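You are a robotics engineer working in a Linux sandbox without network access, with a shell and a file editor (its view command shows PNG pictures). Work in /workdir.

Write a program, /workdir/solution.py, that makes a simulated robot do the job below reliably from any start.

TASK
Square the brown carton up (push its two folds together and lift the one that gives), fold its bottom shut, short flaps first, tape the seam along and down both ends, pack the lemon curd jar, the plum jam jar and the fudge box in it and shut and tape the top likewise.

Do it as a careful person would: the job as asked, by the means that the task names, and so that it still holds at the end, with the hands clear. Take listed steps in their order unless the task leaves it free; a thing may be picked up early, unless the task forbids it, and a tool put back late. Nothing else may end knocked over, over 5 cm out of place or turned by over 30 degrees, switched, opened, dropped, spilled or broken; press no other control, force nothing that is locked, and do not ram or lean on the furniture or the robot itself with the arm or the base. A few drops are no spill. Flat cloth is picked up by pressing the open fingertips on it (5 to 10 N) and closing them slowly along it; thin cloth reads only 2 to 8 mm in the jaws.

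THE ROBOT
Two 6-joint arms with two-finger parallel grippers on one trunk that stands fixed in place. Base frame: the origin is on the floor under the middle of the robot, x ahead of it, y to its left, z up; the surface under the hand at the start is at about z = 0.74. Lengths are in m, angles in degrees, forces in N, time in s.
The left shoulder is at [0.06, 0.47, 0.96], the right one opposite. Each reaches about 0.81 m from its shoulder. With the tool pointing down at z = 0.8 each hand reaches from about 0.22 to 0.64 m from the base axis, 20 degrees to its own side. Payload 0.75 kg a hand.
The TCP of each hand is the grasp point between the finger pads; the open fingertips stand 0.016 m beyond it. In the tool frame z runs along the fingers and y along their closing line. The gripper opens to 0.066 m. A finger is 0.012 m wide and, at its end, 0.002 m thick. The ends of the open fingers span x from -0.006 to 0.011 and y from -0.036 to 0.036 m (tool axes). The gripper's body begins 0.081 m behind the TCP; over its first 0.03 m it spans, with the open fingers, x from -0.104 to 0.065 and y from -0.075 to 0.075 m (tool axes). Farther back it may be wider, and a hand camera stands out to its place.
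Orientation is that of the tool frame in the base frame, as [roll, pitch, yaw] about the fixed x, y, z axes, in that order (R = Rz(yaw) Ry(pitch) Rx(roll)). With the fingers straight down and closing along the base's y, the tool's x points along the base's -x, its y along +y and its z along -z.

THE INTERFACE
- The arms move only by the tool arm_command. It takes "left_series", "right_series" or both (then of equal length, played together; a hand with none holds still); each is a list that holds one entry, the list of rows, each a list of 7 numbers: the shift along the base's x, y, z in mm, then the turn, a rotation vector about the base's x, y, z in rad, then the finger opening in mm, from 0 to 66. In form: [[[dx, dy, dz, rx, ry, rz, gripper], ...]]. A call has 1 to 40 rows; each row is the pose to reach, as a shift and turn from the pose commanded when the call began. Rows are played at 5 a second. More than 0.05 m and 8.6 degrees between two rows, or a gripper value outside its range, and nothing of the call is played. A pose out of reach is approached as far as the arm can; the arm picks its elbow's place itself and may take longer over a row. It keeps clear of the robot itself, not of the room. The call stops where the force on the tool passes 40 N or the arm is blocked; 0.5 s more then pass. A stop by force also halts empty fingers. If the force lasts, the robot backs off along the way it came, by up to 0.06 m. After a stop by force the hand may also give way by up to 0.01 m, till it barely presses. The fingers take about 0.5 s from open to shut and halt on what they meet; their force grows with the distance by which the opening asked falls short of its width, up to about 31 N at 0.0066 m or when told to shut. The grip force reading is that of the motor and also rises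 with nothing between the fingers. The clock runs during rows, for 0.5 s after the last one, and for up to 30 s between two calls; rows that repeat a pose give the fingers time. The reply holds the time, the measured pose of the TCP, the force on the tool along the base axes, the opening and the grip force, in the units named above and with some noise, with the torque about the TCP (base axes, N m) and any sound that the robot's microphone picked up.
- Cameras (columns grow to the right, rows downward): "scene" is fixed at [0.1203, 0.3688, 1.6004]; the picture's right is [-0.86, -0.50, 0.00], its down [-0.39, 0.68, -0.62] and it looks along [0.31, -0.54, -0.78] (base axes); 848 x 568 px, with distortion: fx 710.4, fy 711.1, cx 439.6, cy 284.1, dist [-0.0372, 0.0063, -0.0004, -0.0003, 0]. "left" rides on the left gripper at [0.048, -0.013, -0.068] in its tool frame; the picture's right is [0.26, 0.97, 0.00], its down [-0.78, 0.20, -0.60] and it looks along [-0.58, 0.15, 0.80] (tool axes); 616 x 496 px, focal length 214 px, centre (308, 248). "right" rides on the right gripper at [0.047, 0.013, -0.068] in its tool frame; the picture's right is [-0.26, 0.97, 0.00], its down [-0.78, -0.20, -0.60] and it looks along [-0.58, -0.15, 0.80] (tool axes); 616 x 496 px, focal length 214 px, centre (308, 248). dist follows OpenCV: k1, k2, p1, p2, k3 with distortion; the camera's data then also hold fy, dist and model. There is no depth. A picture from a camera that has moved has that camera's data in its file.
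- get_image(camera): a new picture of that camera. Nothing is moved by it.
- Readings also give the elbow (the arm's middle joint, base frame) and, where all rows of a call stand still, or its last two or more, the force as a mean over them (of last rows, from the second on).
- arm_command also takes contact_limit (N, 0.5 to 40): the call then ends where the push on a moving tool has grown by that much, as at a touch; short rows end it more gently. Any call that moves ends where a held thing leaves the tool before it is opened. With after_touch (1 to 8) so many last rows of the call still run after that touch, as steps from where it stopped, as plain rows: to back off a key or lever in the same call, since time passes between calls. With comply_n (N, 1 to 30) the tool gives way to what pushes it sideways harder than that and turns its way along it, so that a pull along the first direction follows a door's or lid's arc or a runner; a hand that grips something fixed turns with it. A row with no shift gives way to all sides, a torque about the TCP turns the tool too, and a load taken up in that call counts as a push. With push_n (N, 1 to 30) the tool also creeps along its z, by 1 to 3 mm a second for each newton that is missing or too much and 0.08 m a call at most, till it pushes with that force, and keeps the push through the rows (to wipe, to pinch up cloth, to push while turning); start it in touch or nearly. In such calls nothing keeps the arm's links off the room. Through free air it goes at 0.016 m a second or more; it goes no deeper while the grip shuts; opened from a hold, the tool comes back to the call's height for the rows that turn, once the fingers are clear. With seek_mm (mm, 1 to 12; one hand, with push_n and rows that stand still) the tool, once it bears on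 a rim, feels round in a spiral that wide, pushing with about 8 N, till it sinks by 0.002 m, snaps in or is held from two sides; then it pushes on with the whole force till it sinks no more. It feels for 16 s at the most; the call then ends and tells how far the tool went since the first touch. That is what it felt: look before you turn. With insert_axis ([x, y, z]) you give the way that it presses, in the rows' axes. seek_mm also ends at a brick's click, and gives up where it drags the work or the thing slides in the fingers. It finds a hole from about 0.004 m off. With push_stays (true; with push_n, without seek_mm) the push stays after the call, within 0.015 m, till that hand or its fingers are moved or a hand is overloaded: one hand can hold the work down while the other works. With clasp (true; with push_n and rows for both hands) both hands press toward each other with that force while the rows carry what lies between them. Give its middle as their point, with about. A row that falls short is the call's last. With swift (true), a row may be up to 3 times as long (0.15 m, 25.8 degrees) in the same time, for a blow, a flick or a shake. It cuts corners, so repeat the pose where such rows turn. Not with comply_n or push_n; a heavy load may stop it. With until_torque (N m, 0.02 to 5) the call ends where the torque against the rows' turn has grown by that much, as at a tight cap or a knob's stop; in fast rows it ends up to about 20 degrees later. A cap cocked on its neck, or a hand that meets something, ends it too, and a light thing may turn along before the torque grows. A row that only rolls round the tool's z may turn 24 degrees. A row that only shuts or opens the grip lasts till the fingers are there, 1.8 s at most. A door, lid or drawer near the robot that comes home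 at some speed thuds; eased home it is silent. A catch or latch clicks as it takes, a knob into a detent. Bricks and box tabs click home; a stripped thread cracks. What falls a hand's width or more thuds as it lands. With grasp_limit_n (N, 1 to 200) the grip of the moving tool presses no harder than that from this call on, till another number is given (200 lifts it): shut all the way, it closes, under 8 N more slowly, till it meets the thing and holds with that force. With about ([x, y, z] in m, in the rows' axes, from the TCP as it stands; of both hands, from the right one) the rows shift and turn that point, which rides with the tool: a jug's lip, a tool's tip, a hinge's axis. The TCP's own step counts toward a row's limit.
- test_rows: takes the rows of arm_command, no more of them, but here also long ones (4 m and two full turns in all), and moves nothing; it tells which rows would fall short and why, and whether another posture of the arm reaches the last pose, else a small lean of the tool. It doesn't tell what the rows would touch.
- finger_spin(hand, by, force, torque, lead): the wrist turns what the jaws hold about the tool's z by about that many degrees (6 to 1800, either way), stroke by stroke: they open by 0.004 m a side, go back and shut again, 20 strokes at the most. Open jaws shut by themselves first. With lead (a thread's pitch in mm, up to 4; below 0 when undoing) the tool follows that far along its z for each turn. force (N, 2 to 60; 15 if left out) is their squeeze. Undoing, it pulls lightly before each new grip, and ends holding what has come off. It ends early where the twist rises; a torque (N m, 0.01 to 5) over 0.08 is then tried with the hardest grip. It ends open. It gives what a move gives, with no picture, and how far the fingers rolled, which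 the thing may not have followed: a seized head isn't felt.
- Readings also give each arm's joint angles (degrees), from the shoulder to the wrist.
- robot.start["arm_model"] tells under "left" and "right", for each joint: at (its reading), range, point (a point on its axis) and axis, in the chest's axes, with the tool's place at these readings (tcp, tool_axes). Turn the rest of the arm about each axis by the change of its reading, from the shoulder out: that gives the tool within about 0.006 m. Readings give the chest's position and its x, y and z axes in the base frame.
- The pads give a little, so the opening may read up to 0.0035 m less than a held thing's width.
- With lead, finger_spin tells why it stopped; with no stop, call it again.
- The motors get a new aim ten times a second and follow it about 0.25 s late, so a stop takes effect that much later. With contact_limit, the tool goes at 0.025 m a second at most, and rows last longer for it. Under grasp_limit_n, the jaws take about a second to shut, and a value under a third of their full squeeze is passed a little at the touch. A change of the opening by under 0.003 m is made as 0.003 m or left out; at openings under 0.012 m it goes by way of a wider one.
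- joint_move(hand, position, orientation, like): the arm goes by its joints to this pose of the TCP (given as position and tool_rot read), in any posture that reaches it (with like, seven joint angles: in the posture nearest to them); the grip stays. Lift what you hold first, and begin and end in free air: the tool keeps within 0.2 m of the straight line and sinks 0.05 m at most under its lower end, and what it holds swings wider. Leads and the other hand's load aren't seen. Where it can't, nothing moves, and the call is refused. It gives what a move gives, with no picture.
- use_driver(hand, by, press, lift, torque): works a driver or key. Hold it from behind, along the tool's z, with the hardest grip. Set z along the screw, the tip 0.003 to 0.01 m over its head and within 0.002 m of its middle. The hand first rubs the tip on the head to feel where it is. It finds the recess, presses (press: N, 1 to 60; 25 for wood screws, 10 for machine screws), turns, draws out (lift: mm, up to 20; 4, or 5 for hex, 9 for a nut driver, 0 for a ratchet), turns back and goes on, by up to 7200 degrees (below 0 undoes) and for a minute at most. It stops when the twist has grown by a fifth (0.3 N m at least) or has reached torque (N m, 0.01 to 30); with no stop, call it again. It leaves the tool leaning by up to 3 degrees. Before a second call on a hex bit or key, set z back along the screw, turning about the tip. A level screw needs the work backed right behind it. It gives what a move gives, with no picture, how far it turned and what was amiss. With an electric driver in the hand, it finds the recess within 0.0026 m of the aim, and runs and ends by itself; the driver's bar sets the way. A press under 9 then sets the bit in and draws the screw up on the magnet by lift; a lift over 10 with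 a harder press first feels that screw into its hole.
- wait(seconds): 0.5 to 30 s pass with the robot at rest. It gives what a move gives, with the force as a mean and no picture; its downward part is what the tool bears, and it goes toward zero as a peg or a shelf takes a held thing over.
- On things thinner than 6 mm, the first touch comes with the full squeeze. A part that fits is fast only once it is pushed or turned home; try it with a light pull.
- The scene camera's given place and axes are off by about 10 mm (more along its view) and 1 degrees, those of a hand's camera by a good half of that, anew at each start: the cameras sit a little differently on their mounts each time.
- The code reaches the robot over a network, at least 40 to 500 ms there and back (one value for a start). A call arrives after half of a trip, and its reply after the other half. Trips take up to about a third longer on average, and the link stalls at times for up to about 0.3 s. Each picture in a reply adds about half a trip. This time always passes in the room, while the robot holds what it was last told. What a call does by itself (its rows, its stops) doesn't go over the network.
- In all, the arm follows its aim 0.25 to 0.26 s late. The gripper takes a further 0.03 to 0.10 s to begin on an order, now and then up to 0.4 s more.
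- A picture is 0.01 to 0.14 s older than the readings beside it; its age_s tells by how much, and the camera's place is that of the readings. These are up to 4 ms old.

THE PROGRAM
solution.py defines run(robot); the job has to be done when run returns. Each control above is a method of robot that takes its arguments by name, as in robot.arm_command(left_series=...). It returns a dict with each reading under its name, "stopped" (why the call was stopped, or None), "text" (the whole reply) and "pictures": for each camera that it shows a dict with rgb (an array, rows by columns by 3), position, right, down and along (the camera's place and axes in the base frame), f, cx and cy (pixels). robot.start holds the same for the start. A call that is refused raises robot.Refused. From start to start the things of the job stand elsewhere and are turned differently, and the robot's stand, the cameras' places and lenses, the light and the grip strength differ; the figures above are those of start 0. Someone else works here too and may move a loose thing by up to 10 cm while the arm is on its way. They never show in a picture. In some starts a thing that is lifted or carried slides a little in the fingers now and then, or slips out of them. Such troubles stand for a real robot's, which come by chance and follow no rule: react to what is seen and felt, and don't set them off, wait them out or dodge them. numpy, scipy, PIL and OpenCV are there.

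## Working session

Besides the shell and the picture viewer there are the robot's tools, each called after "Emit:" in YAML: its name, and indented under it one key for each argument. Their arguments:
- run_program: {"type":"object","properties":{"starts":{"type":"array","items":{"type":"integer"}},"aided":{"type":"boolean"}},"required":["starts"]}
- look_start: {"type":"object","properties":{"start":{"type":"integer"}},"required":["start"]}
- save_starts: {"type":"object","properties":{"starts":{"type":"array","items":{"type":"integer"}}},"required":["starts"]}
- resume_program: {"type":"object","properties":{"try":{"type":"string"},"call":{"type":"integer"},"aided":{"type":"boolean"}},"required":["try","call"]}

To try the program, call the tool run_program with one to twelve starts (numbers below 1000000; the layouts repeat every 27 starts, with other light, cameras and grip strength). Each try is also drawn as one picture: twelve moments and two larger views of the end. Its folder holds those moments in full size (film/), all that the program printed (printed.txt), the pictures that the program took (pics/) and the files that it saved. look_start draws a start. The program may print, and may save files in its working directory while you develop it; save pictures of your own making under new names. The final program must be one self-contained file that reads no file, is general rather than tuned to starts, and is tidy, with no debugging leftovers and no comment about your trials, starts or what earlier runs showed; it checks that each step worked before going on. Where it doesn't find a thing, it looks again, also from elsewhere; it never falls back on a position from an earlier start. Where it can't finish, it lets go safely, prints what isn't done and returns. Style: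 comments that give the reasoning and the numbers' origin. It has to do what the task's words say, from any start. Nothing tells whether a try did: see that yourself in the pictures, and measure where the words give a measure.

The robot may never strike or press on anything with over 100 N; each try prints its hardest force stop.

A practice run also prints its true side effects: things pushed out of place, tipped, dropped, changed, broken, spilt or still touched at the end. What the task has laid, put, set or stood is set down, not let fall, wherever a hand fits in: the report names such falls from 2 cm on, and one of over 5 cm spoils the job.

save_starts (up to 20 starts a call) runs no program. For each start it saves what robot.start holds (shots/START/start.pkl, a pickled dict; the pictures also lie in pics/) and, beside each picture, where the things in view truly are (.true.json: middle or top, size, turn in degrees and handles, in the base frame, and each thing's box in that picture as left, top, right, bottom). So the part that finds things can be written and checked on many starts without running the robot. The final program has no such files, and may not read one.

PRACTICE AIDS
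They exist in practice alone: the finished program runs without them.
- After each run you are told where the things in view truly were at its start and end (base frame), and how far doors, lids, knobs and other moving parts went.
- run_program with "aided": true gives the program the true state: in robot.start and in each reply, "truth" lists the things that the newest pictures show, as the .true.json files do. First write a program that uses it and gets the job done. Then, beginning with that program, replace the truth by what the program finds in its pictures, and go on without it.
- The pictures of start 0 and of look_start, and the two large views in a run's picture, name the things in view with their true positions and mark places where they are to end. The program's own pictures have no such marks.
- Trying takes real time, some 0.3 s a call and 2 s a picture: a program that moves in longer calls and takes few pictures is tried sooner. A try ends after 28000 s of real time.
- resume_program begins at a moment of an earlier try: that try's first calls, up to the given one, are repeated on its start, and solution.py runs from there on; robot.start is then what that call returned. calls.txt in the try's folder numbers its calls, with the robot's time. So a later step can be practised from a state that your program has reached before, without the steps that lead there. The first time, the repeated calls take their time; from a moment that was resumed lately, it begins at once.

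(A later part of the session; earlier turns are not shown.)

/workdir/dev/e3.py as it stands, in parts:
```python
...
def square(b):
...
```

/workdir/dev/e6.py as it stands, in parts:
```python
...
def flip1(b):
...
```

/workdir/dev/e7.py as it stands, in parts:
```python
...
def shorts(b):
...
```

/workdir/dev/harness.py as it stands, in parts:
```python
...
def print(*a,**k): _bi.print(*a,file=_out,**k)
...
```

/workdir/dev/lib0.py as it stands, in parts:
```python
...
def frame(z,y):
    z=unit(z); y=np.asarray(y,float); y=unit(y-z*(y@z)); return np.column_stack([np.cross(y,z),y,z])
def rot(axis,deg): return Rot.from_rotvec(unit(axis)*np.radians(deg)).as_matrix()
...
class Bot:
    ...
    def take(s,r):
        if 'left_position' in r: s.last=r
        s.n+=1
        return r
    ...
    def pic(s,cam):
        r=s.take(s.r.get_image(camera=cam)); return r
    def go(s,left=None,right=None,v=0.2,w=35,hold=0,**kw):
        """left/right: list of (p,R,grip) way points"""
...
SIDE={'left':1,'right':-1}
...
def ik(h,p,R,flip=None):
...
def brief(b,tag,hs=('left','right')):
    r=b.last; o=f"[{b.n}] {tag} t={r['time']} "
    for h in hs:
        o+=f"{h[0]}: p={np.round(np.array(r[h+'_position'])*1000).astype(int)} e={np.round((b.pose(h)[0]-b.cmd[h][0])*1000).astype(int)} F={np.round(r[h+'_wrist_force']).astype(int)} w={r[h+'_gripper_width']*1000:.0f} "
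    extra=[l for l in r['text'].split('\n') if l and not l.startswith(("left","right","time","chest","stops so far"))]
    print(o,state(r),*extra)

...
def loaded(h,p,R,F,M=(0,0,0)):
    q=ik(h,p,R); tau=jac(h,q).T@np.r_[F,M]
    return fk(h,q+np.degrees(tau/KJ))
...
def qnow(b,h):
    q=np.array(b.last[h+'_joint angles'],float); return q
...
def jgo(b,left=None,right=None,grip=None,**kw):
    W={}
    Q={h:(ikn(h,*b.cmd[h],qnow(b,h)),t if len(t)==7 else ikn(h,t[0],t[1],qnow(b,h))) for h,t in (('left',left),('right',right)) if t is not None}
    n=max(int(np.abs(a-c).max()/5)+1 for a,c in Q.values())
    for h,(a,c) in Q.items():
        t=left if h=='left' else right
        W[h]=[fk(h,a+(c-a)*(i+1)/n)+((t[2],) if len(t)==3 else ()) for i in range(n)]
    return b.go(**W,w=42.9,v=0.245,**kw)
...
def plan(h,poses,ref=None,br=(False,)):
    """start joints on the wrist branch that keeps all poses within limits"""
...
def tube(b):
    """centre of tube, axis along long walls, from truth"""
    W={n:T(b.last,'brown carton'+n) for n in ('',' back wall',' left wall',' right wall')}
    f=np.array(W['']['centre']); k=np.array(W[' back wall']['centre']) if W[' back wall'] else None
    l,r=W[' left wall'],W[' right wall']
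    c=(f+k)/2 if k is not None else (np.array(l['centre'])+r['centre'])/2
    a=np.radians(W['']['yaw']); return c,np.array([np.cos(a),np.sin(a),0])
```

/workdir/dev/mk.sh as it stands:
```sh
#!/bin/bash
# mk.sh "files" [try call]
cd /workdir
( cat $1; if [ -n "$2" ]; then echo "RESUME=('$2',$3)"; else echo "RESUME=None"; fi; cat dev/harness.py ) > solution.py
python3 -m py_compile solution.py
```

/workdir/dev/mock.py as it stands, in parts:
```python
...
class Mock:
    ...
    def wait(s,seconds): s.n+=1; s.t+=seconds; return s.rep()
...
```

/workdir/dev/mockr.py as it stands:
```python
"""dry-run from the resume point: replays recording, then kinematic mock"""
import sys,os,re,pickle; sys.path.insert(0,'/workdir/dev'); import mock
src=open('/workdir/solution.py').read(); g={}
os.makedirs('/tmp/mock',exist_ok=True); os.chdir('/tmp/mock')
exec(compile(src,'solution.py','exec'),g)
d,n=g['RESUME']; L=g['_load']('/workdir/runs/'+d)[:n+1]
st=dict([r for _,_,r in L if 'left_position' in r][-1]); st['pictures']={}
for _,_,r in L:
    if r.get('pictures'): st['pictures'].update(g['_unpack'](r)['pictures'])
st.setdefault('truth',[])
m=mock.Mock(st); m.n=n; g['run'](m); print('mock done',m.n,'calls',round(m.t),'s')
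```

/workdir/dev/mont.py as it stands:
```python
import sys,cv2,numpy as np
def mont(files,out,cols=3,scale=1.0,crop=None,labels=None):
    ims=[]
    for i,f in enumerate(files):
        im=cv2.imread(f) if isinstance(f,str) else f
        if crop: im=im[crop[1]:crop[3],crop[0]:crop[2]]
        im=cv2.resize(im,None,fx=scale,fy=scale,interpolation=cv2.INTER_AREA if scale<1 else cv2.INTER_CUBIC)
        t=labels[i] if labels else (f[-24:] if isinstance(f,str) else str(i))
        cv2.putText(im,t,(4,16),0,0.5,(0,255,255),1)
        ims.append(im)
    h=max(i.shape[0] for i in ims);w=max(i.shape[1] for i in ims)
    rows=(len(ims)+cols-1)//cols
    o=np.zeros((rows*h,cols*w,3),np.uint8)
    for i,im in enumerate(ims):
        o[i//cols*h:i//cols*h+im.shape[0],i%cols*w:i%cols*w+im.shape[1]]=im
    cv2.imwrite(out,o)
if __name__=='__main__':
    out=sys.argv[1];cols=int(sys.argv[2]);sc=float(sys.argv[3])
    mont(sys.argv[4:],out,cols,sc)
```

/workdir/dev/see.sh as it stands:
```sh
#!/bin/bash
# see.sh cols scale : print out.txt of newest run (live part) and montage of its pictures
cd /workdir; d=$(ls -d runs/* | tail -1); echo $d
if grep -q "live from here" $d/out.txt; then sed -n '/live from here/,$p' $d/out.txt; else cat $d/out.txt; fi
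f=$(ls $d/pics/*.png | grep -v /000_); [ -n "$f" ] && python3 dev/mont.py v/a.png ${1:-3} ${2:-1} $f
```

```bash
cd /workdir; dev/see.sh 3 0.6 | cut -c1-230 | tail -22
```

```text
runs/031_start11
======== live from here
tube [ 0.3915 -0.0725  0.864 ] [-0.0698 -0.9976  0.    ]
[57] over t=85.7 l: p=[ 335  195 1052] e=[ 5 -5  2] F=[ 6 -7  1] w=66 r: p=[ 317  -68 1021] e=[ 2  0 -1] F=[-6 -9 -4] w=66  C[0.315, -0.065, 0.864] yaw-94.0 tilt90 lbf=95 rbf=94 rw=88 lw=88 ftf=1 
[59] down t=87.9 l: p=[ 334  196 1052] e=[ 5 -5  2] F=[ 5 -6  1] w=66 r: p=[318 -66 978] e=[3 1 6] F=[2 1 4] w=40  C[0.315, -0.065, 0.864] yaw-94.0 tilt90 lbf=95 rbf=94 lw=88 rw=88 ftf=1 
[60] shut t=89.0 l: p=[ 334  196 1052] e=[ 4 -4  2] F=[ 5 -4  1] w=66 r: p=[317 -67 976] e=[5 1 9] F=[ 4  7 12] w=2  C[0.322, -0.066, 0.864] yaw-94.0 tilt90 lbf=95 rbf=94 lw=88 rw=88 
[61] turned t=94.3 l: p=[ 334  196 1052] e=[ 4 -4  2] F=[ 4 -4  0] w=66 r: p=[ 384 -187  975] e=[2 0 9] F=[-8 -5  7] w=2  C[0.384, -0.192, 0.864] yaw-4.0 tilt90 fbf=3 lbf=95 rbf=94 lw=87 rw=87 
[63] off t=96.7 l: p=[ 334  196 1052] e=[ 4 -4  2] F=[ 3 -4  1] w=66 r: p=[ 386 -186 1038] e=[ 1  1 -4] F=[-5 -4 -4] w=40  C[0.384, -0.192, 0.864] yaw-4.0 tilt90 fbf=1 rbf=94 lbf=95 rw=87 lw=87 
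tube [ 0.3925 -0.1155  0.864 ] [ 0.9976 -0.0698  0.    ]
[66] over t=107.1 l: p=[ 403   29 1039] e=[0 0 2] F=[-6  6 -1] w=50 r: p=[ 386 -259 1037] e=[4 1 0] F=[8 1 1] w=51  C[0.384, -0.192, 0.864] yaw-4.0 tilt90 fbf=1 lbf=95 rbf=94 lw=87 rw=87 
[ 39.7  20.9   0.   77.8  45.2  58.  108.9] [ 11.1  -4.    0.  112.1  51.3  67.5  86. ]
[68] fold 0.00 t=109.5 l: p=[401 -29 990] e=[7 5 2] F=[-8  8 -1] w=50 r: p=[ 388 -204  989] e=[ 3 -7  1] F=[-5 -5 -1] w=51  C[0.386, -0.19, 0.864] yaw-4.0 tilt90 fbf=7 bbf=8 lbf=95 rbf=94 lw=87 rw=87 
[69] fold 0.35 t=110.5 l: p=[400 -48 981] e=[16 11  5] F=[-5 11  2] w=50 r: p=[ 390 -186  981] e=[  8 -13   0] F=[-6 -8  1] w=51  C[0.387, -0.182, 0.865] yaw-4.0 tilt91 fbf=16 bbf=30 rbf=94 lbf=95 rw=87 lw=87 btf=6 
[70] fold 0.79 t=111.5 l: p=[401 -66 956] e=[16 11  3] F=[-5  8  1] w=50 r: p=[ 390 -167  962] e=[  6 -12   1] F=[-4 -5  0] w=51  C[0.387, -0.148, 0.864] yaw-6.0 tilt90 fbf=6 bbf=60 rbf=94 lbf=95 rw=87 lw=87 ftf=-1 btf=3 
[71] fold 1.22 t=112.5 l: p=[389 -84 931] e=[1 1 8] F=[-6  9  4] w=50 r: p=[ 390 -150  939] e=[ 5 -4  4] F=[ 0 -2  3] w=51  C[0.386, -0.128, 0.864] yaw-6.0 tilt90 fbf=4 bbf=69 lbf=95 rbf=93 lw=87 rw=87 ftf=-1 btf=4 
[72] fold 1.57 t=113.4 l: p=[391 -86 913] e=[ 0 -3 13] F=[ 1 -2  6] w=50 r: p=[ 393 -148  922] e=[ 5 -1  9] F=[ 1 -2  6] w=50  C[0.388, -0.124, 0.864] yaw-7.0 tilt90 fbf=4 lbf=95 bbf=82 rbf=93 lw=87 rw=87 ftf=-2 btf=4 
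[74] across t=115.9 l: p=[ 350 -110  946] e=[18 10 10] F=[-5 16 10] w=50 r: p=[ 401 -160  916] e=[ 13 -14   2] F=[ 2 -9  3] w=50  C[0.367, -0.137, 0.864] yaw0.0 tilt90 fbf=3 lbf=90 bbf=51 rbf=94 lw=87 rw=87 btf=-5 
STOP: stopped in row 4 (left hand): the force on the tool passed its limit at 40 N (the readings are from after the stop); the commanded pose is now the measured one
[75] press t=117.5 l: p=[ 352 -112  947] e=[0 0 0] F=[0 0 2] w=50 r: p=[ 403 -164  916] e=[0 0 0] F=[1 0 1] w=51  C[0.367, -0.14, 0.864] yaw0.0 tilt90 fbf=3 lbf=90 bbf=51 rbf=94 lw=87 rw=87 ftf=2 btf=-6  stopped in row 4 (left han
[76] off t=119.3 l: p=[ 353 -111  947] e=[1 1 0] F=[ 2 -1  1] w=50 r: p=[ 385 -257 1037] e=[ 3  4 -1] F=[7 2 0] w=51  C[0.369, -0.139, 0.864] yaw0.0 tilt90 fbf=3 lbf=90 bbf=51 rbf=94 lw=87 rw=87 ftf=1 btf=-3 
```

View /workdir/v/a.png

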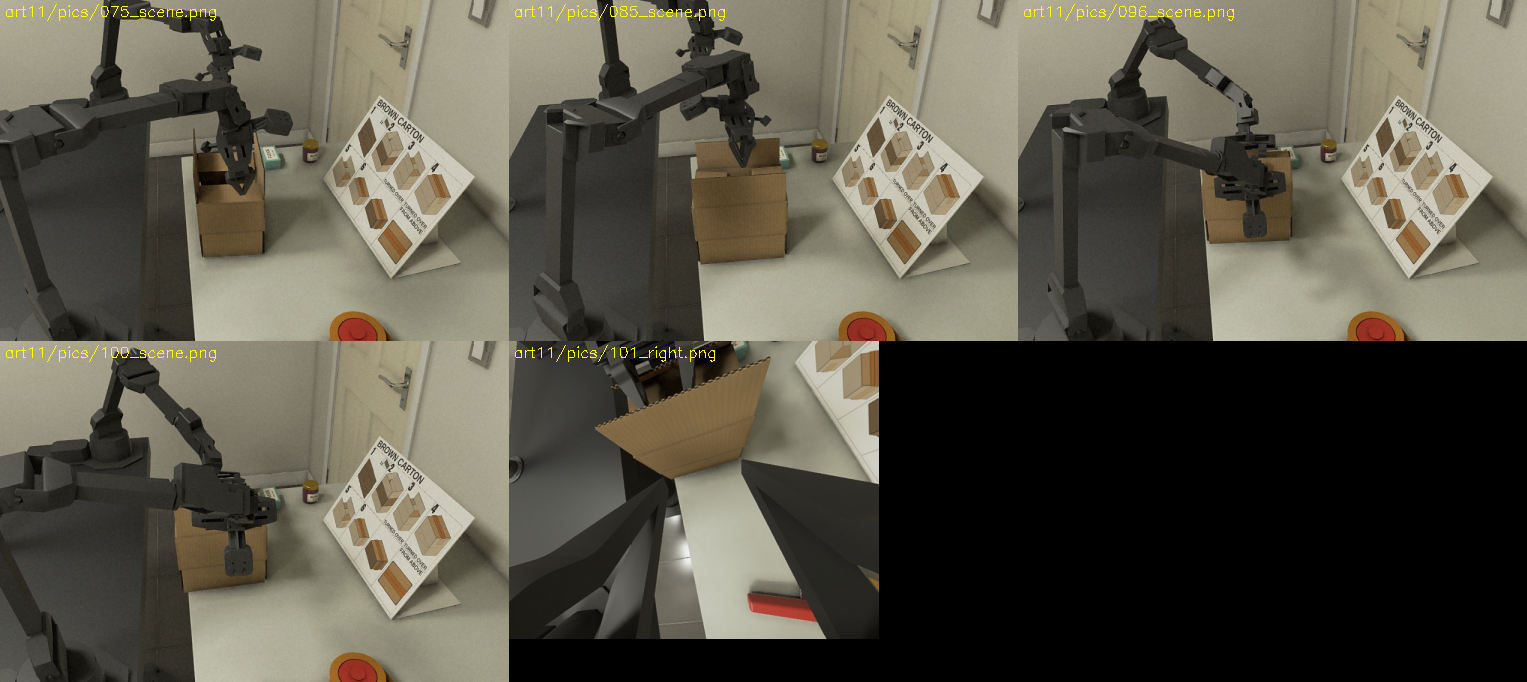

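```bash
cd /workdir; cat > dev/e8.py <<'EOF'
def yaw90(b,goal):
    c,u=tube(b); n=np.cross(Z,u); print('tube',c,u)
    p=c-0.0767*n; p[2]=0.935; R=frame(-Z,-n)
    W=[]
    for f in np.linspace(0,1,12):
        Q=rot(Z,f*(4+np.degrees(np.arctan2(n[0],n[1])))); cc=c+(goal-c)*f; q=cc+Q@(p-c); q[2]=p[2]; W.append((q,Q@R))
    e=np.radians(40); L=frame([0,-np.cos(e),-np.sin(e)],[-1,0,0])
    b.grip['right']=40
    jgo(b,left=ik('left',np.array([0.38,0.13,1.05]),L,False),right=plan('right',[(p+0.085*Z,R)]+W,qnow(b,'right'))); brief(b,'over')
    b.go(right=(p,R,40),v=0.1); brief(b,'down')
    b.go(right=(None,R,0),hold=2); brief(b,'shut')
    d=b.cmd['right'][0]-p
    b.go(right=[(q+d,Q) for q,Q in W],v=0.1,w=30); brief(b,'turned'); b.pic('scene'); b.take(b.r.wait(seconds=0.5))
def longs(b,top=0.9125):
    c,u=tube(b); print('tube',c,u); u=u*np.sign(u[0]); n=np.cross(Z,u); c[2]=top
    def pt(h,s,hh,el,x,g=50,F=0,Fz=0):
        d=-n*SIDE[h]; H=c-0.0767*d; e=np.radians(el)
        z=d*np.cos(e)-Z*np.sin(e); X=d*np.sin(e)+Z*np.cos(e); R=np.column_stack([X,np.cross(z,X),z])
        if h=='right': R=frame(z,-n)
        return loaded(h,H+s*d+hh*Z+x*u-R@[-0.006*(h=='left'),0,0.016],R,F*d-Fz*Z)+(g,)
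    def fold(h,el,x,g):
        L=[pt(h,-0.025,0.06,el,x,g)]
        for a in (0,20,45,70,90):
            a=np.radians(a); r=0.058; M=0.2*min(1,a/0.3)
            L.append(pt(h,r*np.sin(a),r*np.cos(a)+0.002,el,x,g,(M/r+1.5)*np.cos(a),(M/r+7)*np.sin(a)))
        return L
    b.go(left=fold('left',35,-0.03,50),v=0.08); brief(b,'left flap')
    b.go(right=(None,None,30),hold=1); p,R=b.cmd['right']
    b.go(right=[(p+0.1*Z,R),pt('right',-0.04,0.1,60,0.04,0)]); brief(b,'let go')
    b.go(right=fold('right',60,0.04,0),v=0.08); brief(b,'right flap')
    b.pic('scene')
    b.go(left=[pt('left',0.057,0.012,30,-0.06),pt('left',0.097,0.012,24,-0.06)],v=0.08); brief(b,'across')
    b.go(left=pt('left',0.097,0.002,24,-0.06,Fz=11),v=0.08); brief(b,'press')
    b.go(right=[pt('right',0.05,0.05,60,0.04,0),pt('right',-0.06,0.11,60,0.04,0)]); brief(b,'off')
    b.pic('scene'); b.pic('right'); b.take(b.r.wait(seconds=0.5))
def run(robot):
    b=Bot(robot); square(b); flip1(b); shorts(b); yaw90(b,np.array([0.385,-0.11,0])); longs(b)
EOF
dev/mk.sh "dev/lib0.py dev/e3.py dev/e6.py dev/e7.py dev/e8.py" 030_start11 56;  python3 dev/mockr.py 2>&1 | tail -5
```

```text
  File "solution.py", line 77, in fk
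    q=np.radians(q); m=-SIDE[h]
TypeError: loop of ufunc does not support argument 0 of type NoneType which has no callable radians method

mock done 64 calls 18 s
```

Emit:
resume_program:
  try: "030_start11"
  call: 56
  aided: true

```text
start 11: the program ran to its end; ended at 114 s after 17 calls; force stops 0; side effects: gift carton left bottom is still touched; gift carton back bottom is still touched; picture: runs/032_start11/film.png
truly, at the start (base frame, m): brown carton middle [0.494, -0.057, 0.742], turned -88.0 degrees; lemon curd jar middle [0.336, 0.157, 0.772], turned 67.0 degrees; brown carton inside top [0.452, -0.058, 0.818], turned -88.0 degrees; plum jam jar middle [0.69, 0.217, 0.772], turned 40.0 degrees; fudge box middle [0.558, 0.223, 0.757], turned 90.0 degrees; brown carton left bottom flap middle [0.411, -0.029, 0.748], turned to 0.0 degrees (shut 90.0, open 0.0); brown carton front bottom flap middle [0.408, -0.06, 0.742], turned to 0.0 degrees (shut 90.0, open 0.0); brown carton back bottom flap middle [0.413, -0.209, 0.751], turned to 0.0 degrees (shut 90.0, open 0.0); brown carton left wall middle [0.493, -0.027, 0.748], turned to 2.0 degrees (shut 90.0, open 0.0); brown carton right bottom flap middle [0.418, -0.239, 0.744], turned to -0.0 degrees (shut 90.0, open 0.0); brown carton back wall middle [0.499, -0.207, 0.751], turned to 178.0 degrees (shut 90.0, open 0.0); brown carton left top flap middle [0.576, -0.024, 0.748], turned to 0.0 degrees (shut 90.0, open 0.0); brown carton right wall middle [0.5, -0.237, 0.744], turned to 2.0 degrees (shut 90.0, open 0.0); brown carton front top flap middle [0.581, -0.054, 0.742], turned to 0.0 degrees (shut 90.0, open 0.0); brown carton back top flap middle [0.586, -0.204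, 0.751], turned to 0.0 degrees (shut 90.0, open 0.0)
truly, at the end (base frame, m): brown carton middle [0.398, -0.147, 0.864], turned 8.0 degrees; lemon curd jar middle [0.336, 0.157, 0.772], turned 67.0 degrees; brown carton inside top [0.388, -0.071, 0.906], turned 8.0 degrees; plum jam jar middle [0.69, 0.217, 0.772], turned 40.0 degrees; fudge box middle [0.558, 0.223, 0.757], turned 90.0 degrees; brown carton left bottom flap middle [0.316, -0.08, 0.898], turned to 104.6 degrees (shut 90.0, open 0.0); brown carton front bottom flap middle [0.398, -0.146, 0.95], turned to 1.5 degrees (shut 90.0, open 0.0); brown carton left wall middle [0.279, -0.086, 0.864], turned to 91.9 degrees (shut 90.0, open 0.0); brown carton back bottom flap middle [0.377, -0.034, 0.911], turned to 90.8 degrees (shut 90.0, open 0.0); brown carton right bottom flap middle [0.453, -0.063, 0.905], turned to 94.5 degrees (shut 90.0, open 0.0); brown carton back wall middle [0.372, 0.004, 0.864], turned to 88.1 degrees (shut 90.0, open 0.0); brown carton left top flap middle [0.279, -0.086, 0.781], turned to -0.0 degrees (shut 90.0, open 0.0); brown carton front top flap middle [0.399, -0.152, 0.778], turned to -6.7 degrees (shut 90.0, open 0.0); brown carton right wall middle [0.491, -0.057, 0.864], turned to 91.9 degrees (shut 90.0, open 0.0); brown carton back top flap middle [0.372, 0.001, 0.777], turned to 5.6 degrees (shut 90.0, open 0.0); brown carton right top flap middle [0.491, -0.057, 0.781], turned to -0.0 degrees (shut 90.0, open 0.0)
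truly, parts that move: brown carton left bottom flap turns from 90 (shut) to 0 (open) degrees: 0 at the start, 0 to 104.6 on the way, 104.6 at the end; brown carton front bottom flap turns from 90 (shut) to 0 (open) degrees: 0 at the start, -0.4 to 3 on the way, 1.5 at the end; brown carton back bottom flap turns from 90 (shut) to 0 (open) degrees: 0 at the start, 0 to 90.8 on the way, 90.8 at the end; brown carton left wall turns from 90 (shut) to 0 (open) degrees: 2 at the start, 2 to 92.4 on the way, 91.9 at the end; brown carton right bottom flap turns from 90 (shut) to 0 (open) degrees: -0 at the start, -0 to 94.5 on the way, 94.5 at the end; brown carton back wall turns from 90 (shut) to 0 (open) degrees: 178 at the start, 87.6 to 178 on the way, 88.1 at the end; brown carton left top flap turns from 90 (shut) to 0 (open) degrees: 0 at the start, 0 to 0 on the way, -0 at the end; brown carton right wall turns from 90 (shut) to 0 (open) degrees: 2 at the start, 2 to 92.4 on the way, 91.9 at the end
```

```bash
cd /workdir; dev/see.sh 2 0.7 | cut -c1-230 | tail -22
```

```text
runs/032_start11
======== live from here
tube [ 0.3915 -0.0725  0.864 ] [-0.0698 -0.9976  0.    ]
[57] over t=85.7 l: p=[ 384  127 1048] e=[ 5 -3 -2] F=[ 7 -5  0] w=66 r: p=[ 317  -68 1020] e=[ 2 -1  0] F=[-6 -9 -4] w=40  C[0.315, -0.065, 0.864] yaw-94.0 tilt90 rbf=94 lbf=95 rw=88 lw=88 ftf=1 
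[58] down t=87.3 l: p=[ 384  127 1048] e=[ 4 -3 -2] F=[ 6 -4  1] w=66 r: p=[318 -67 940] e=[3 0 5] F=[0 2 4] w=40  C[0.315, -0.065, 0.864] yaw-94.0 tilt90 lbf=95 rbf=94 lw=88 rw=88 ftf=1 
[59] shut t=88.7 l: p=[ 384  127 1048] e=[ 4 -3 -2] F=[ 5 -4  0] w=66 r: p=[318 -67 940] e=[4 0 5] F=[1 1 6] w=2  C[0.322, -0.066, 0.864] yaw-93.0 tilt90 lbf=95 rbf=94 lw=87 rw=87 
[60] turned t=93.9 l: p=[ 384  128 1049] e=[ 4 -2 -1] F=[ 6 -3  0] w=66 r: p=[ 392 -188  939] e=[ 1 -2  4] F=[-6 -5  0] w=2  C[0.392, -0.191, 0.864] yaw3.0 tilt90 fbf=3 lbf=95 rbf=94 lw=87 rw=87 
tube [ 0.3915 -0.114   0.864 ] [0.9986 0.0523 0.    ]
[63] left flap t=100.1 l: p=[360 -85 922] e=[ 5 -5 31] F=[-2  4 16] w=50 r: p=[ 394 -190  939] e=[ 3 -3  4] F=[-4 -3  3] w=2  C[0.394, -0.193, 0.864] yaw3.0 tilt90 fbf=3 bbf=90 lbf=95 lw=87 rbf=94 rw=87 
[65] let go t=103.5 l: p=[361 -86 922] e=[ 5 -5 31] F=[-2  3 15] w=50 r: p=[ 443 -236 1021] e=[ 5  0 -5] F=[9 3 1] w=0  C[0.394, -0.193, 0.864] yaw3.0 tilt90 bbf=90 lbf=95 fbf=1 lw=87 rbf=94 rw=87 
[66] right flap t=106.7 l: p=[365 -82 916] e=[10 -2 25] F=[ 1  4 13] w=50 r: p=[ 446 -156  929] e=[ 18 -11  24] F=[ 1 -6 20] w=0  C[0.4, -0.153, 0.863] yaw8.0 tilt90 lbf=95 fbf=2 bbf=90 rbf=94 lw=87 rw=87 ftf=-10 btf=12 
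[68] across t=108.9 l: p=[ 336 -124  939] e=[4 2 2] F=[-3  6  3] w=50 r: p=[ 446 -152  928] e=[17 -7 24] F=[ 4 -4 19] w=0  C[0.399, -0.148, 0.862] yaw8.0 tilt89 fbf=2 lbf=95 rbf=94 bbf=69 lw=92 rw=92 ftf=-15 btf=6 
[69] press t=110.4 l: p=[ 333 -123  909] e=[ 4 -5 26] F=[-4  2 15] w=50 r: p=[ 445 -150  928] e=[17 -5 23] F=[ 4 -2 18] w=0  C[0.399, -0.146, 0.861] yaw8.0 tilt89 lbf=102 fbf=2 lw=92 rbf=94 bbf=91 rw=92 ftf=-17 btf=8 
[70] off t=112.2 l: p=[ 333 -123  911] e=[ 4 -5 27] F=[-1  2 14] w=50 r: p=[ 444 -256 1030] e=[ 5  1 -6] F=[ 5  2 -1] w=0  C[0.398, -0.147, 0.864] yaw8.0 tilt90 lbf=105 fbf=2 lw=92 bbf=91 rbf=94 ftf=-7 rw=92 btf=6 
```

View /workdir/v/a.png

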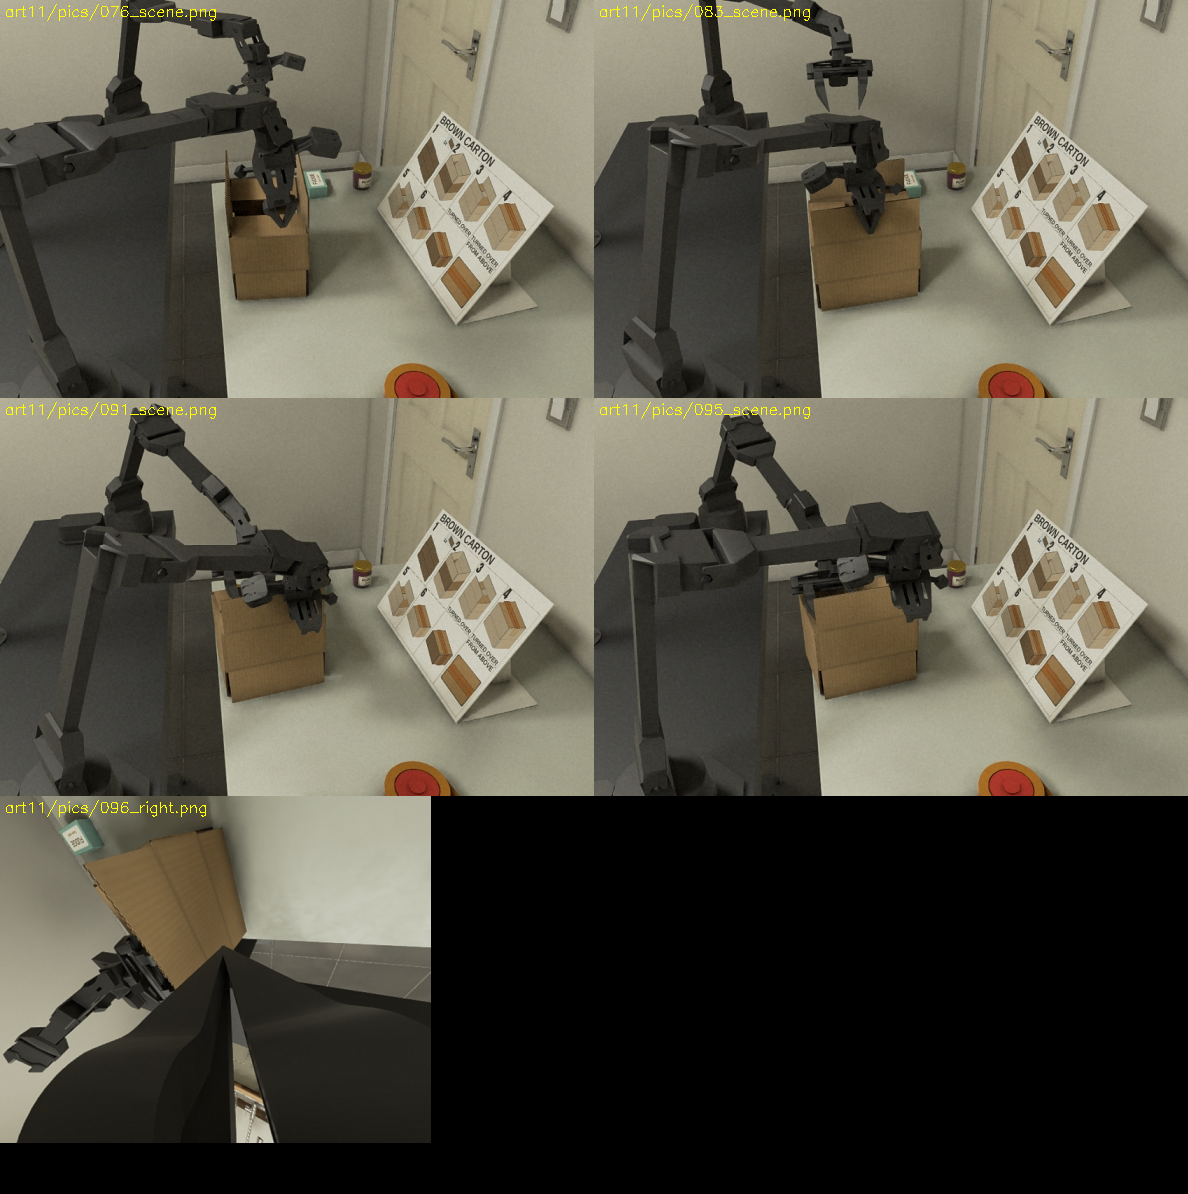

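```bash
cd /workdir; ls; ls dev; cat dev/lib0.py
```

```text
__pycache__
dev
pics
runs
shots
solution.py
start0
v
e1.py
e2.py
e3.py
e4.py
e5.py
e6.py
e7.py
e7_straddle.py
e8.py
e9.py
fitk.py
harness.py
last.sh
lib0.py
mk.sh
mock.py
mockr.py
mont.py
see.sh
top.py
viz.py
zoom.py
import numpy as np, cv2, time, json, pickle
from scipy.spatial.transform import Rotation as Rot, Slerp
np.set_printoptions(precision=4, suppress=True, linewidth=160)
def unit(v):
    v=np.asarray(v,float); return v/np.linalg.norm(v)
def frame(z,y):
    z=unit(z); y=np.asarray(y,float); y=unit(y-z*(y@z)); return np.column_stack([np.cross(y,z),y,z])
def rot(axis,deg): return Rot.from_rotvec(unit(axis)*np.radians(deg)).as_matrix()
DOWN=frame([0,0,-1],[0,1,0])
LOG=[]
class Bot:
    def __init__(s,robot):
        s.r=robot; s.last=robot.start; s.n=0
        s.grip={h:min(66,robot.start[h+'_gripper_width']*1000) for h in('left','right')}
        s.cmd={h:s.pose(h) for h in('left','right')}
    def pose(s,h):
        return np.array(s.last[h+'_position'],float),Rot.from_euler('xyz',s.last[h+'_tool_rot'],degrees=True).as_matrix()
    def take(s,r):
        if 'left_position' in r: s.last=r
        s.n+=1
        return r
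    def show(s,tag=''):
        r=s.last
        for h in('left','right'):
            print(f"[{s.n}] {tag} t={r['time']} {h[0]} p={r[h+'_position']} rot={r[h+'_tool_rot']} F={r[h+'_wrist_force']} w={r[h+'_gripper_width']} ff={r[h+'_finger_force']} q={r[h+'_joint angles']} err={(s.pose(h)[0]-s.cmd[h][0])*1000}")
        if r.get('stopped'): print('   STOPPED',r['stopped'])
    def truth(s,r=None,sub=''):
        for t in (r or s.last).get('truth',[]):
            if sub in t['name']: print('    ',{k:v for k,v in t.items() if k not in('box','moves','shut_open')})
    def pic(s,cam):
        r=s.take(s.r.get_image(camera=cam)); return r
    def go(s,left=None,right=None,v=0.2,w=35,hold=0,**kw):
        """left/right: list of (p,R,grip) way points"""
        ways={h:x for h,x in(('left',left),('right',right)) if x is not None}
        ways={h:(x if isinstance(x,list) else [x]) for h,x in ways.items()}
        n=max(len(x) for x in ways.values())
        cur={h:(s.cmd[h][0],s.cmd[h][1],s.grip[h]) for h in ways}
        rows={h:[] for h in ways}
        for i in range(n):
            nxt={}
            k=1
            for h in ways:
                t=ways[h][min(i,len(ways[h])-1)]
                t=tuple(t)+(None,)*(3-len(t))
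                t=tuple(cur[h][j] if t[j] is None else t[j] for j in range(3))
                nxt[h]=(np.array(t[0],float),t[1],t[2])
                d=np.linalg.norm(nxt[h][0]-cur[h][0]); a=np.degrees(Rot.from_matrix(nxt[h][1]@cur[h][1].T).magnitude())
                k=max(k,int(np.ceil(max(d/(v*0.2),a/(w*0.2))-1e-6)))
            for h in ways:
                rv=Rot.from_matrix(nxt[h][1]@cur[h][1].T).as_rotvec()
                for j in range(1,k+1):
                    f=j/k
                    rows[h].append((cur[h][0]+f*(nxt[h][0]-cur[h][0]),Rot.from_rotvec(rv*f).as_matrix()@cur[h][1],nxt[h][2]))
            cur=nxt
        for h in ways: rows[h]+= [rows[h][-1]]*hold
        N=len(next(iter(rows.values())))
        for a in range(0,N,40):
            args={}
            for h in ways:
                p0,R0=s.cmd[h]
                args[h+'_series']=[[[*map(float,(p-p0)*1000),*map(float,Rot.from_matrix(R@R0.T).as_rotvec()),float(g)] for p,R,g in rows[h][a:a+40]]]
            r=s.take(s.r.arm_command(**args,**kw))
            for h in ways:
                p,R,g=rows[h][a:a+40][-1]
                s.cmd[h]=(p,R); s.grip[h]=g
            if r['stopped']:
                print('STOP:',r['stopped'])
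                for h in SIDE: s.cmd[h]=s.pose(h)
                break
            LOG.append(({k:v for k,v in r.items() if k!='pictures'},dict(s.cmd)))
            pickle.dump(LOG,open('log.pkl','wb'))
        return r
SIDE={'left':1,'right':-1}
def Rz(a): c,s=np.cos(a),np.sin(a); return np.array([[c,-s,0],[s,c,0],[0,0,1]])
def Ry(a): c,s=np.cos(a),np.sin(a); return np.array([[c,0,s],[0,1,0],[-s,0,c]])
def fk(h,q):
    q=np.radians(q); m=-SIDE[h]
    A=Rz(m*q[0]); p=np.array([0.06,0.47*SIDE[h],0.96])+A@Ry(q[1])@[0.06,0,0.3]
    B=A@Ry(q[1]+q[3]); p=p+B@[0,0,0.3]
    R=B@Rz(m*q[4])@Ry(q[5])@Rz(m*q[6])
    return p+R@[0,0,0.1997],R
def ik(h,p,R,flip=None):
    if flip is None:
        q=ik(h,p,R,False)
        return q if q is None or abs(q[4])<=90 else ik(h,p,R,True)
    m=-SIDE[h]; w=np.asarray(p)-R@[0,0,0.1997]-[0.06,0.47*SIDE[h],0.96]
    hd=np.arctan2(w[1],w[0]); r=np.hypot(w[0],w[1]); d=np.hypot(r,w[2]); a=np.hypot(.06,.3); off=np.arctan2(.06,.3)
    c=(d*d-a*a-.09)/(2*a*.3)
    if abs(c)>1: return None
    e=np.arccos(c); q2=np.arctan2(r,w[2])-np.arctan2(.3*np.sin(e),a+.3*c)-off; q4=e+off
    W=(Rz(hd)@Ry(q2+q4)).T@R
    s=-1 if flip else 1
    q6=s*np.arccos(np.clip(W[2,2],-1,1)); q5=np.arctan2(s*W[1,2],s*W[0,2]); q7=np.arctan2(s*W[2,1],-s*W[2,0])
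    return np.degrees([m*hd,q2,0,q4,m*q5,q6,m*q7])
def T(r,name):
    for t in r.get('truth',[]):
        if t['name']==name: return t
def state(r):
    o=''
    for t in r.get('truth',[]):
        n=t['name']
        if n=='brown carton': o+=f"C{t['centre']} yaw{t['yaw']} tilt{t['tilt']} "
        elif 'now' in t and (abs(t['now'])>1) and 'back wall' not in n: o+=''.join(w[0] for w in n.split()[2:])+f"={t['now']:.0f} "
    return o
def brief(b,tag,hs=('left','right')):
    r=b.last; o=f"[{b.n}] {tag} t={r['time']} "
    for h in hs:
        o+=f"{h[0]}: p={np.round(np.array(r[h+'_position'])*1000).astype(int)} e={np.round((b.pose(h)[0]-b.cmd[h][0])*1000).astype(int)} F={np.round(r[h+'_wrist_force']).astype(int)} w={r[h+'_gripper_width']*1000:.0f} "
    extra=[l for l in r['text'].split('\n') if l and not l.startswith(("left","right","time","chest","stops so far"))]
    print(o,state(r),*extra)

def jac(h,q):
    p,R=fk(h,q); J=np.zeros((6,7))
    for i in (0,1,3,4,5,6):
        d=np.array(q,float); d[i]+=0.01; p2,R2=fk(h,d)
        J[:3,i]=(p2-p)/np.radians(.01); J[3:,i]=Rot.from_matrix(R2@R.T).as_rotvec()/np.radians(.01)
    return J
KJ=np.array([68,140,1,250,40,55,5.])
def loaded(h,p,R,F,M=(0,0,0)):
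    q=ik(h,p,R); tau=jac(h,q).T@np.r_[F,M]
    return fk(h,q+np.degrees(tau/KJ))
Z=np.array([0,0,1.])
def look(h,campos,target,up):
    al=unit(np.array(target)-campos); ri=unit(np.cross(al,up)); dn=np.cross(al,ri); s=SIDE[h]
    C=np.column_stack([ri,dn,al])
    T=np.column_stack([[s*0.26,0.97,0],[-0.78,s*0.2,-0.6],[-0.58,s*0.15,0.8]])
    u,_,vt=np.linalg.svd(C@T.T); R=u@vt
    return campos-R@np.array([0.047,-s*0.013,-0.068]),R
def qnow(b,h):
    q=np.array(b.last[h+'_joint angles'],float); return q
def jpath(h,q0,q1,step=7):
    n=int(np.ceil(np.abs(np.array(q1)-q0).max()/step))+1
    return [fk(h,np.array(q0)+(np.array(q1)-q0)*(i+1)/n) for i in range(n)]
def thing(b,name):
    t=T(b.last,name)
    return None if t is None else {k:t[k] for k in('centre','yaw','tilt','size','handles') if k in t}
from scipy.optimize import least_squares
def gun_truth(b,guess):
    t=T(b.last,'red tape gun')
    if t is None: return None
    c=np.array(t['centre']); hd=np.array(t['handles'][0])
    def res(v):
        G=Rot.from_rotvec(v).as_matrix()@guess
        yaw=np.degrees(np.arctan2(G[1,0],G[0,0])); w=np.hypot(G[0,0],G[1,0])
        return np.r_[(c+G@[-0.093,-0.0174,0]-hd)*1000*2,np.degrees(np.arccos(G[2,2]))-t['tilt'],w*((yaw-t['yaw']+180)%360-180),v*0.5]
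    v=least_squares(res,np.zeros(3)).x
    return c,Rot.from_rotvec(v).as_matrix()@guess
LO=np.array([-175,-104,-1,2,-175,-105,-175]);HI=np.array([175,70,1,178,175,126,175])
def ikn(h,p,R,ref):
    c=[ik(h,p,R,f) for f in (False,True)]
    if c[0] is None: raise RuntimeError(f'{h} out of reach {p}')
    return min(c,key=lambda q:np.abs(q-ref).sum()+1000*((q<LO)|(q>HI)).any())
def jgo(b,left=None,right=None,grip=None,**kw):
    W={}
    Q={h:(ikn(h,*b.cmd[h],qnow(b,h)),t if len(t)==7 else ikn(h,t[0],t[1],qnow(b,h))) for h,t in (('left',left),('right',right)) if t is not None}
    n=max(int(np.abs(a-c).max()/5)+1 for a,c in Q.values())
    for h,(a,c) in Q.items():
        t=left if h=='left' else right
        W[h]=[fk(h,a+(c-a)*(i+1)/n)+((t[2],) if len(t)==3 else ()) for i in range(n)]
    return b.go(**W,w=42.9,v=0.245,**kw)
def carton(b):
    """centre, u, n from truth"""
    C=T(b.last,'brown carton'); print('   carton',{k:C[k] for k in('centre','yaw','tilt')})
    return C
def plan(h,poses,ref=None,br=(False,)):
    """start joints on the wrist branch that keeps all poses within limits"""
    best=None
    for f in br:
        q=ik(h,poses[0][0],poses[0][1],f); q0=q; m=1e9
        if q is None: raise RuntimeError(f'{h} reach {poses[0][0]}')
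        for P in poses:
            c=[ik(h,P[0],P[1],g) for g in (False,True)]
            if c[0] is None: raise RuntimeError(f'{h} reach {P[0]}')
            q=min([q+(x-q+180)%360-180 for x in c],key=lambda x:np.abs(x-q).max())
            m=min(m,np.delete(np.minimum(q-LO,HI-q),2).min())
        sc=min(m,15)-(0 if ref is None else np.abs(q0-ref).max()/100)
        if best is None or sc>best[0]: best=(sc,q0,m)
    if best[2]<3: print('!! margin',h,best[2])
    return best[1]
def tube(b):
    """centre of tube, axis along long walls, from truth"""
    W={n:T(b.last,'brown carton'+n) for n in ('',' back wall',' left wall',' right wall')}
    f=np.array(W['']['centre']); k=np.array(W[' back wall']['centre']) if W[' back wall'] else None
    l,r=W[' left wall'],W[' right wall']
    c=(f+k)/2 if k is not None else (np.array(l['centre'])+r['centre'])/2
    a=np.radians(W['']['yaw']); return c,np.array([np.cos(a),np.sin(a),0])
```

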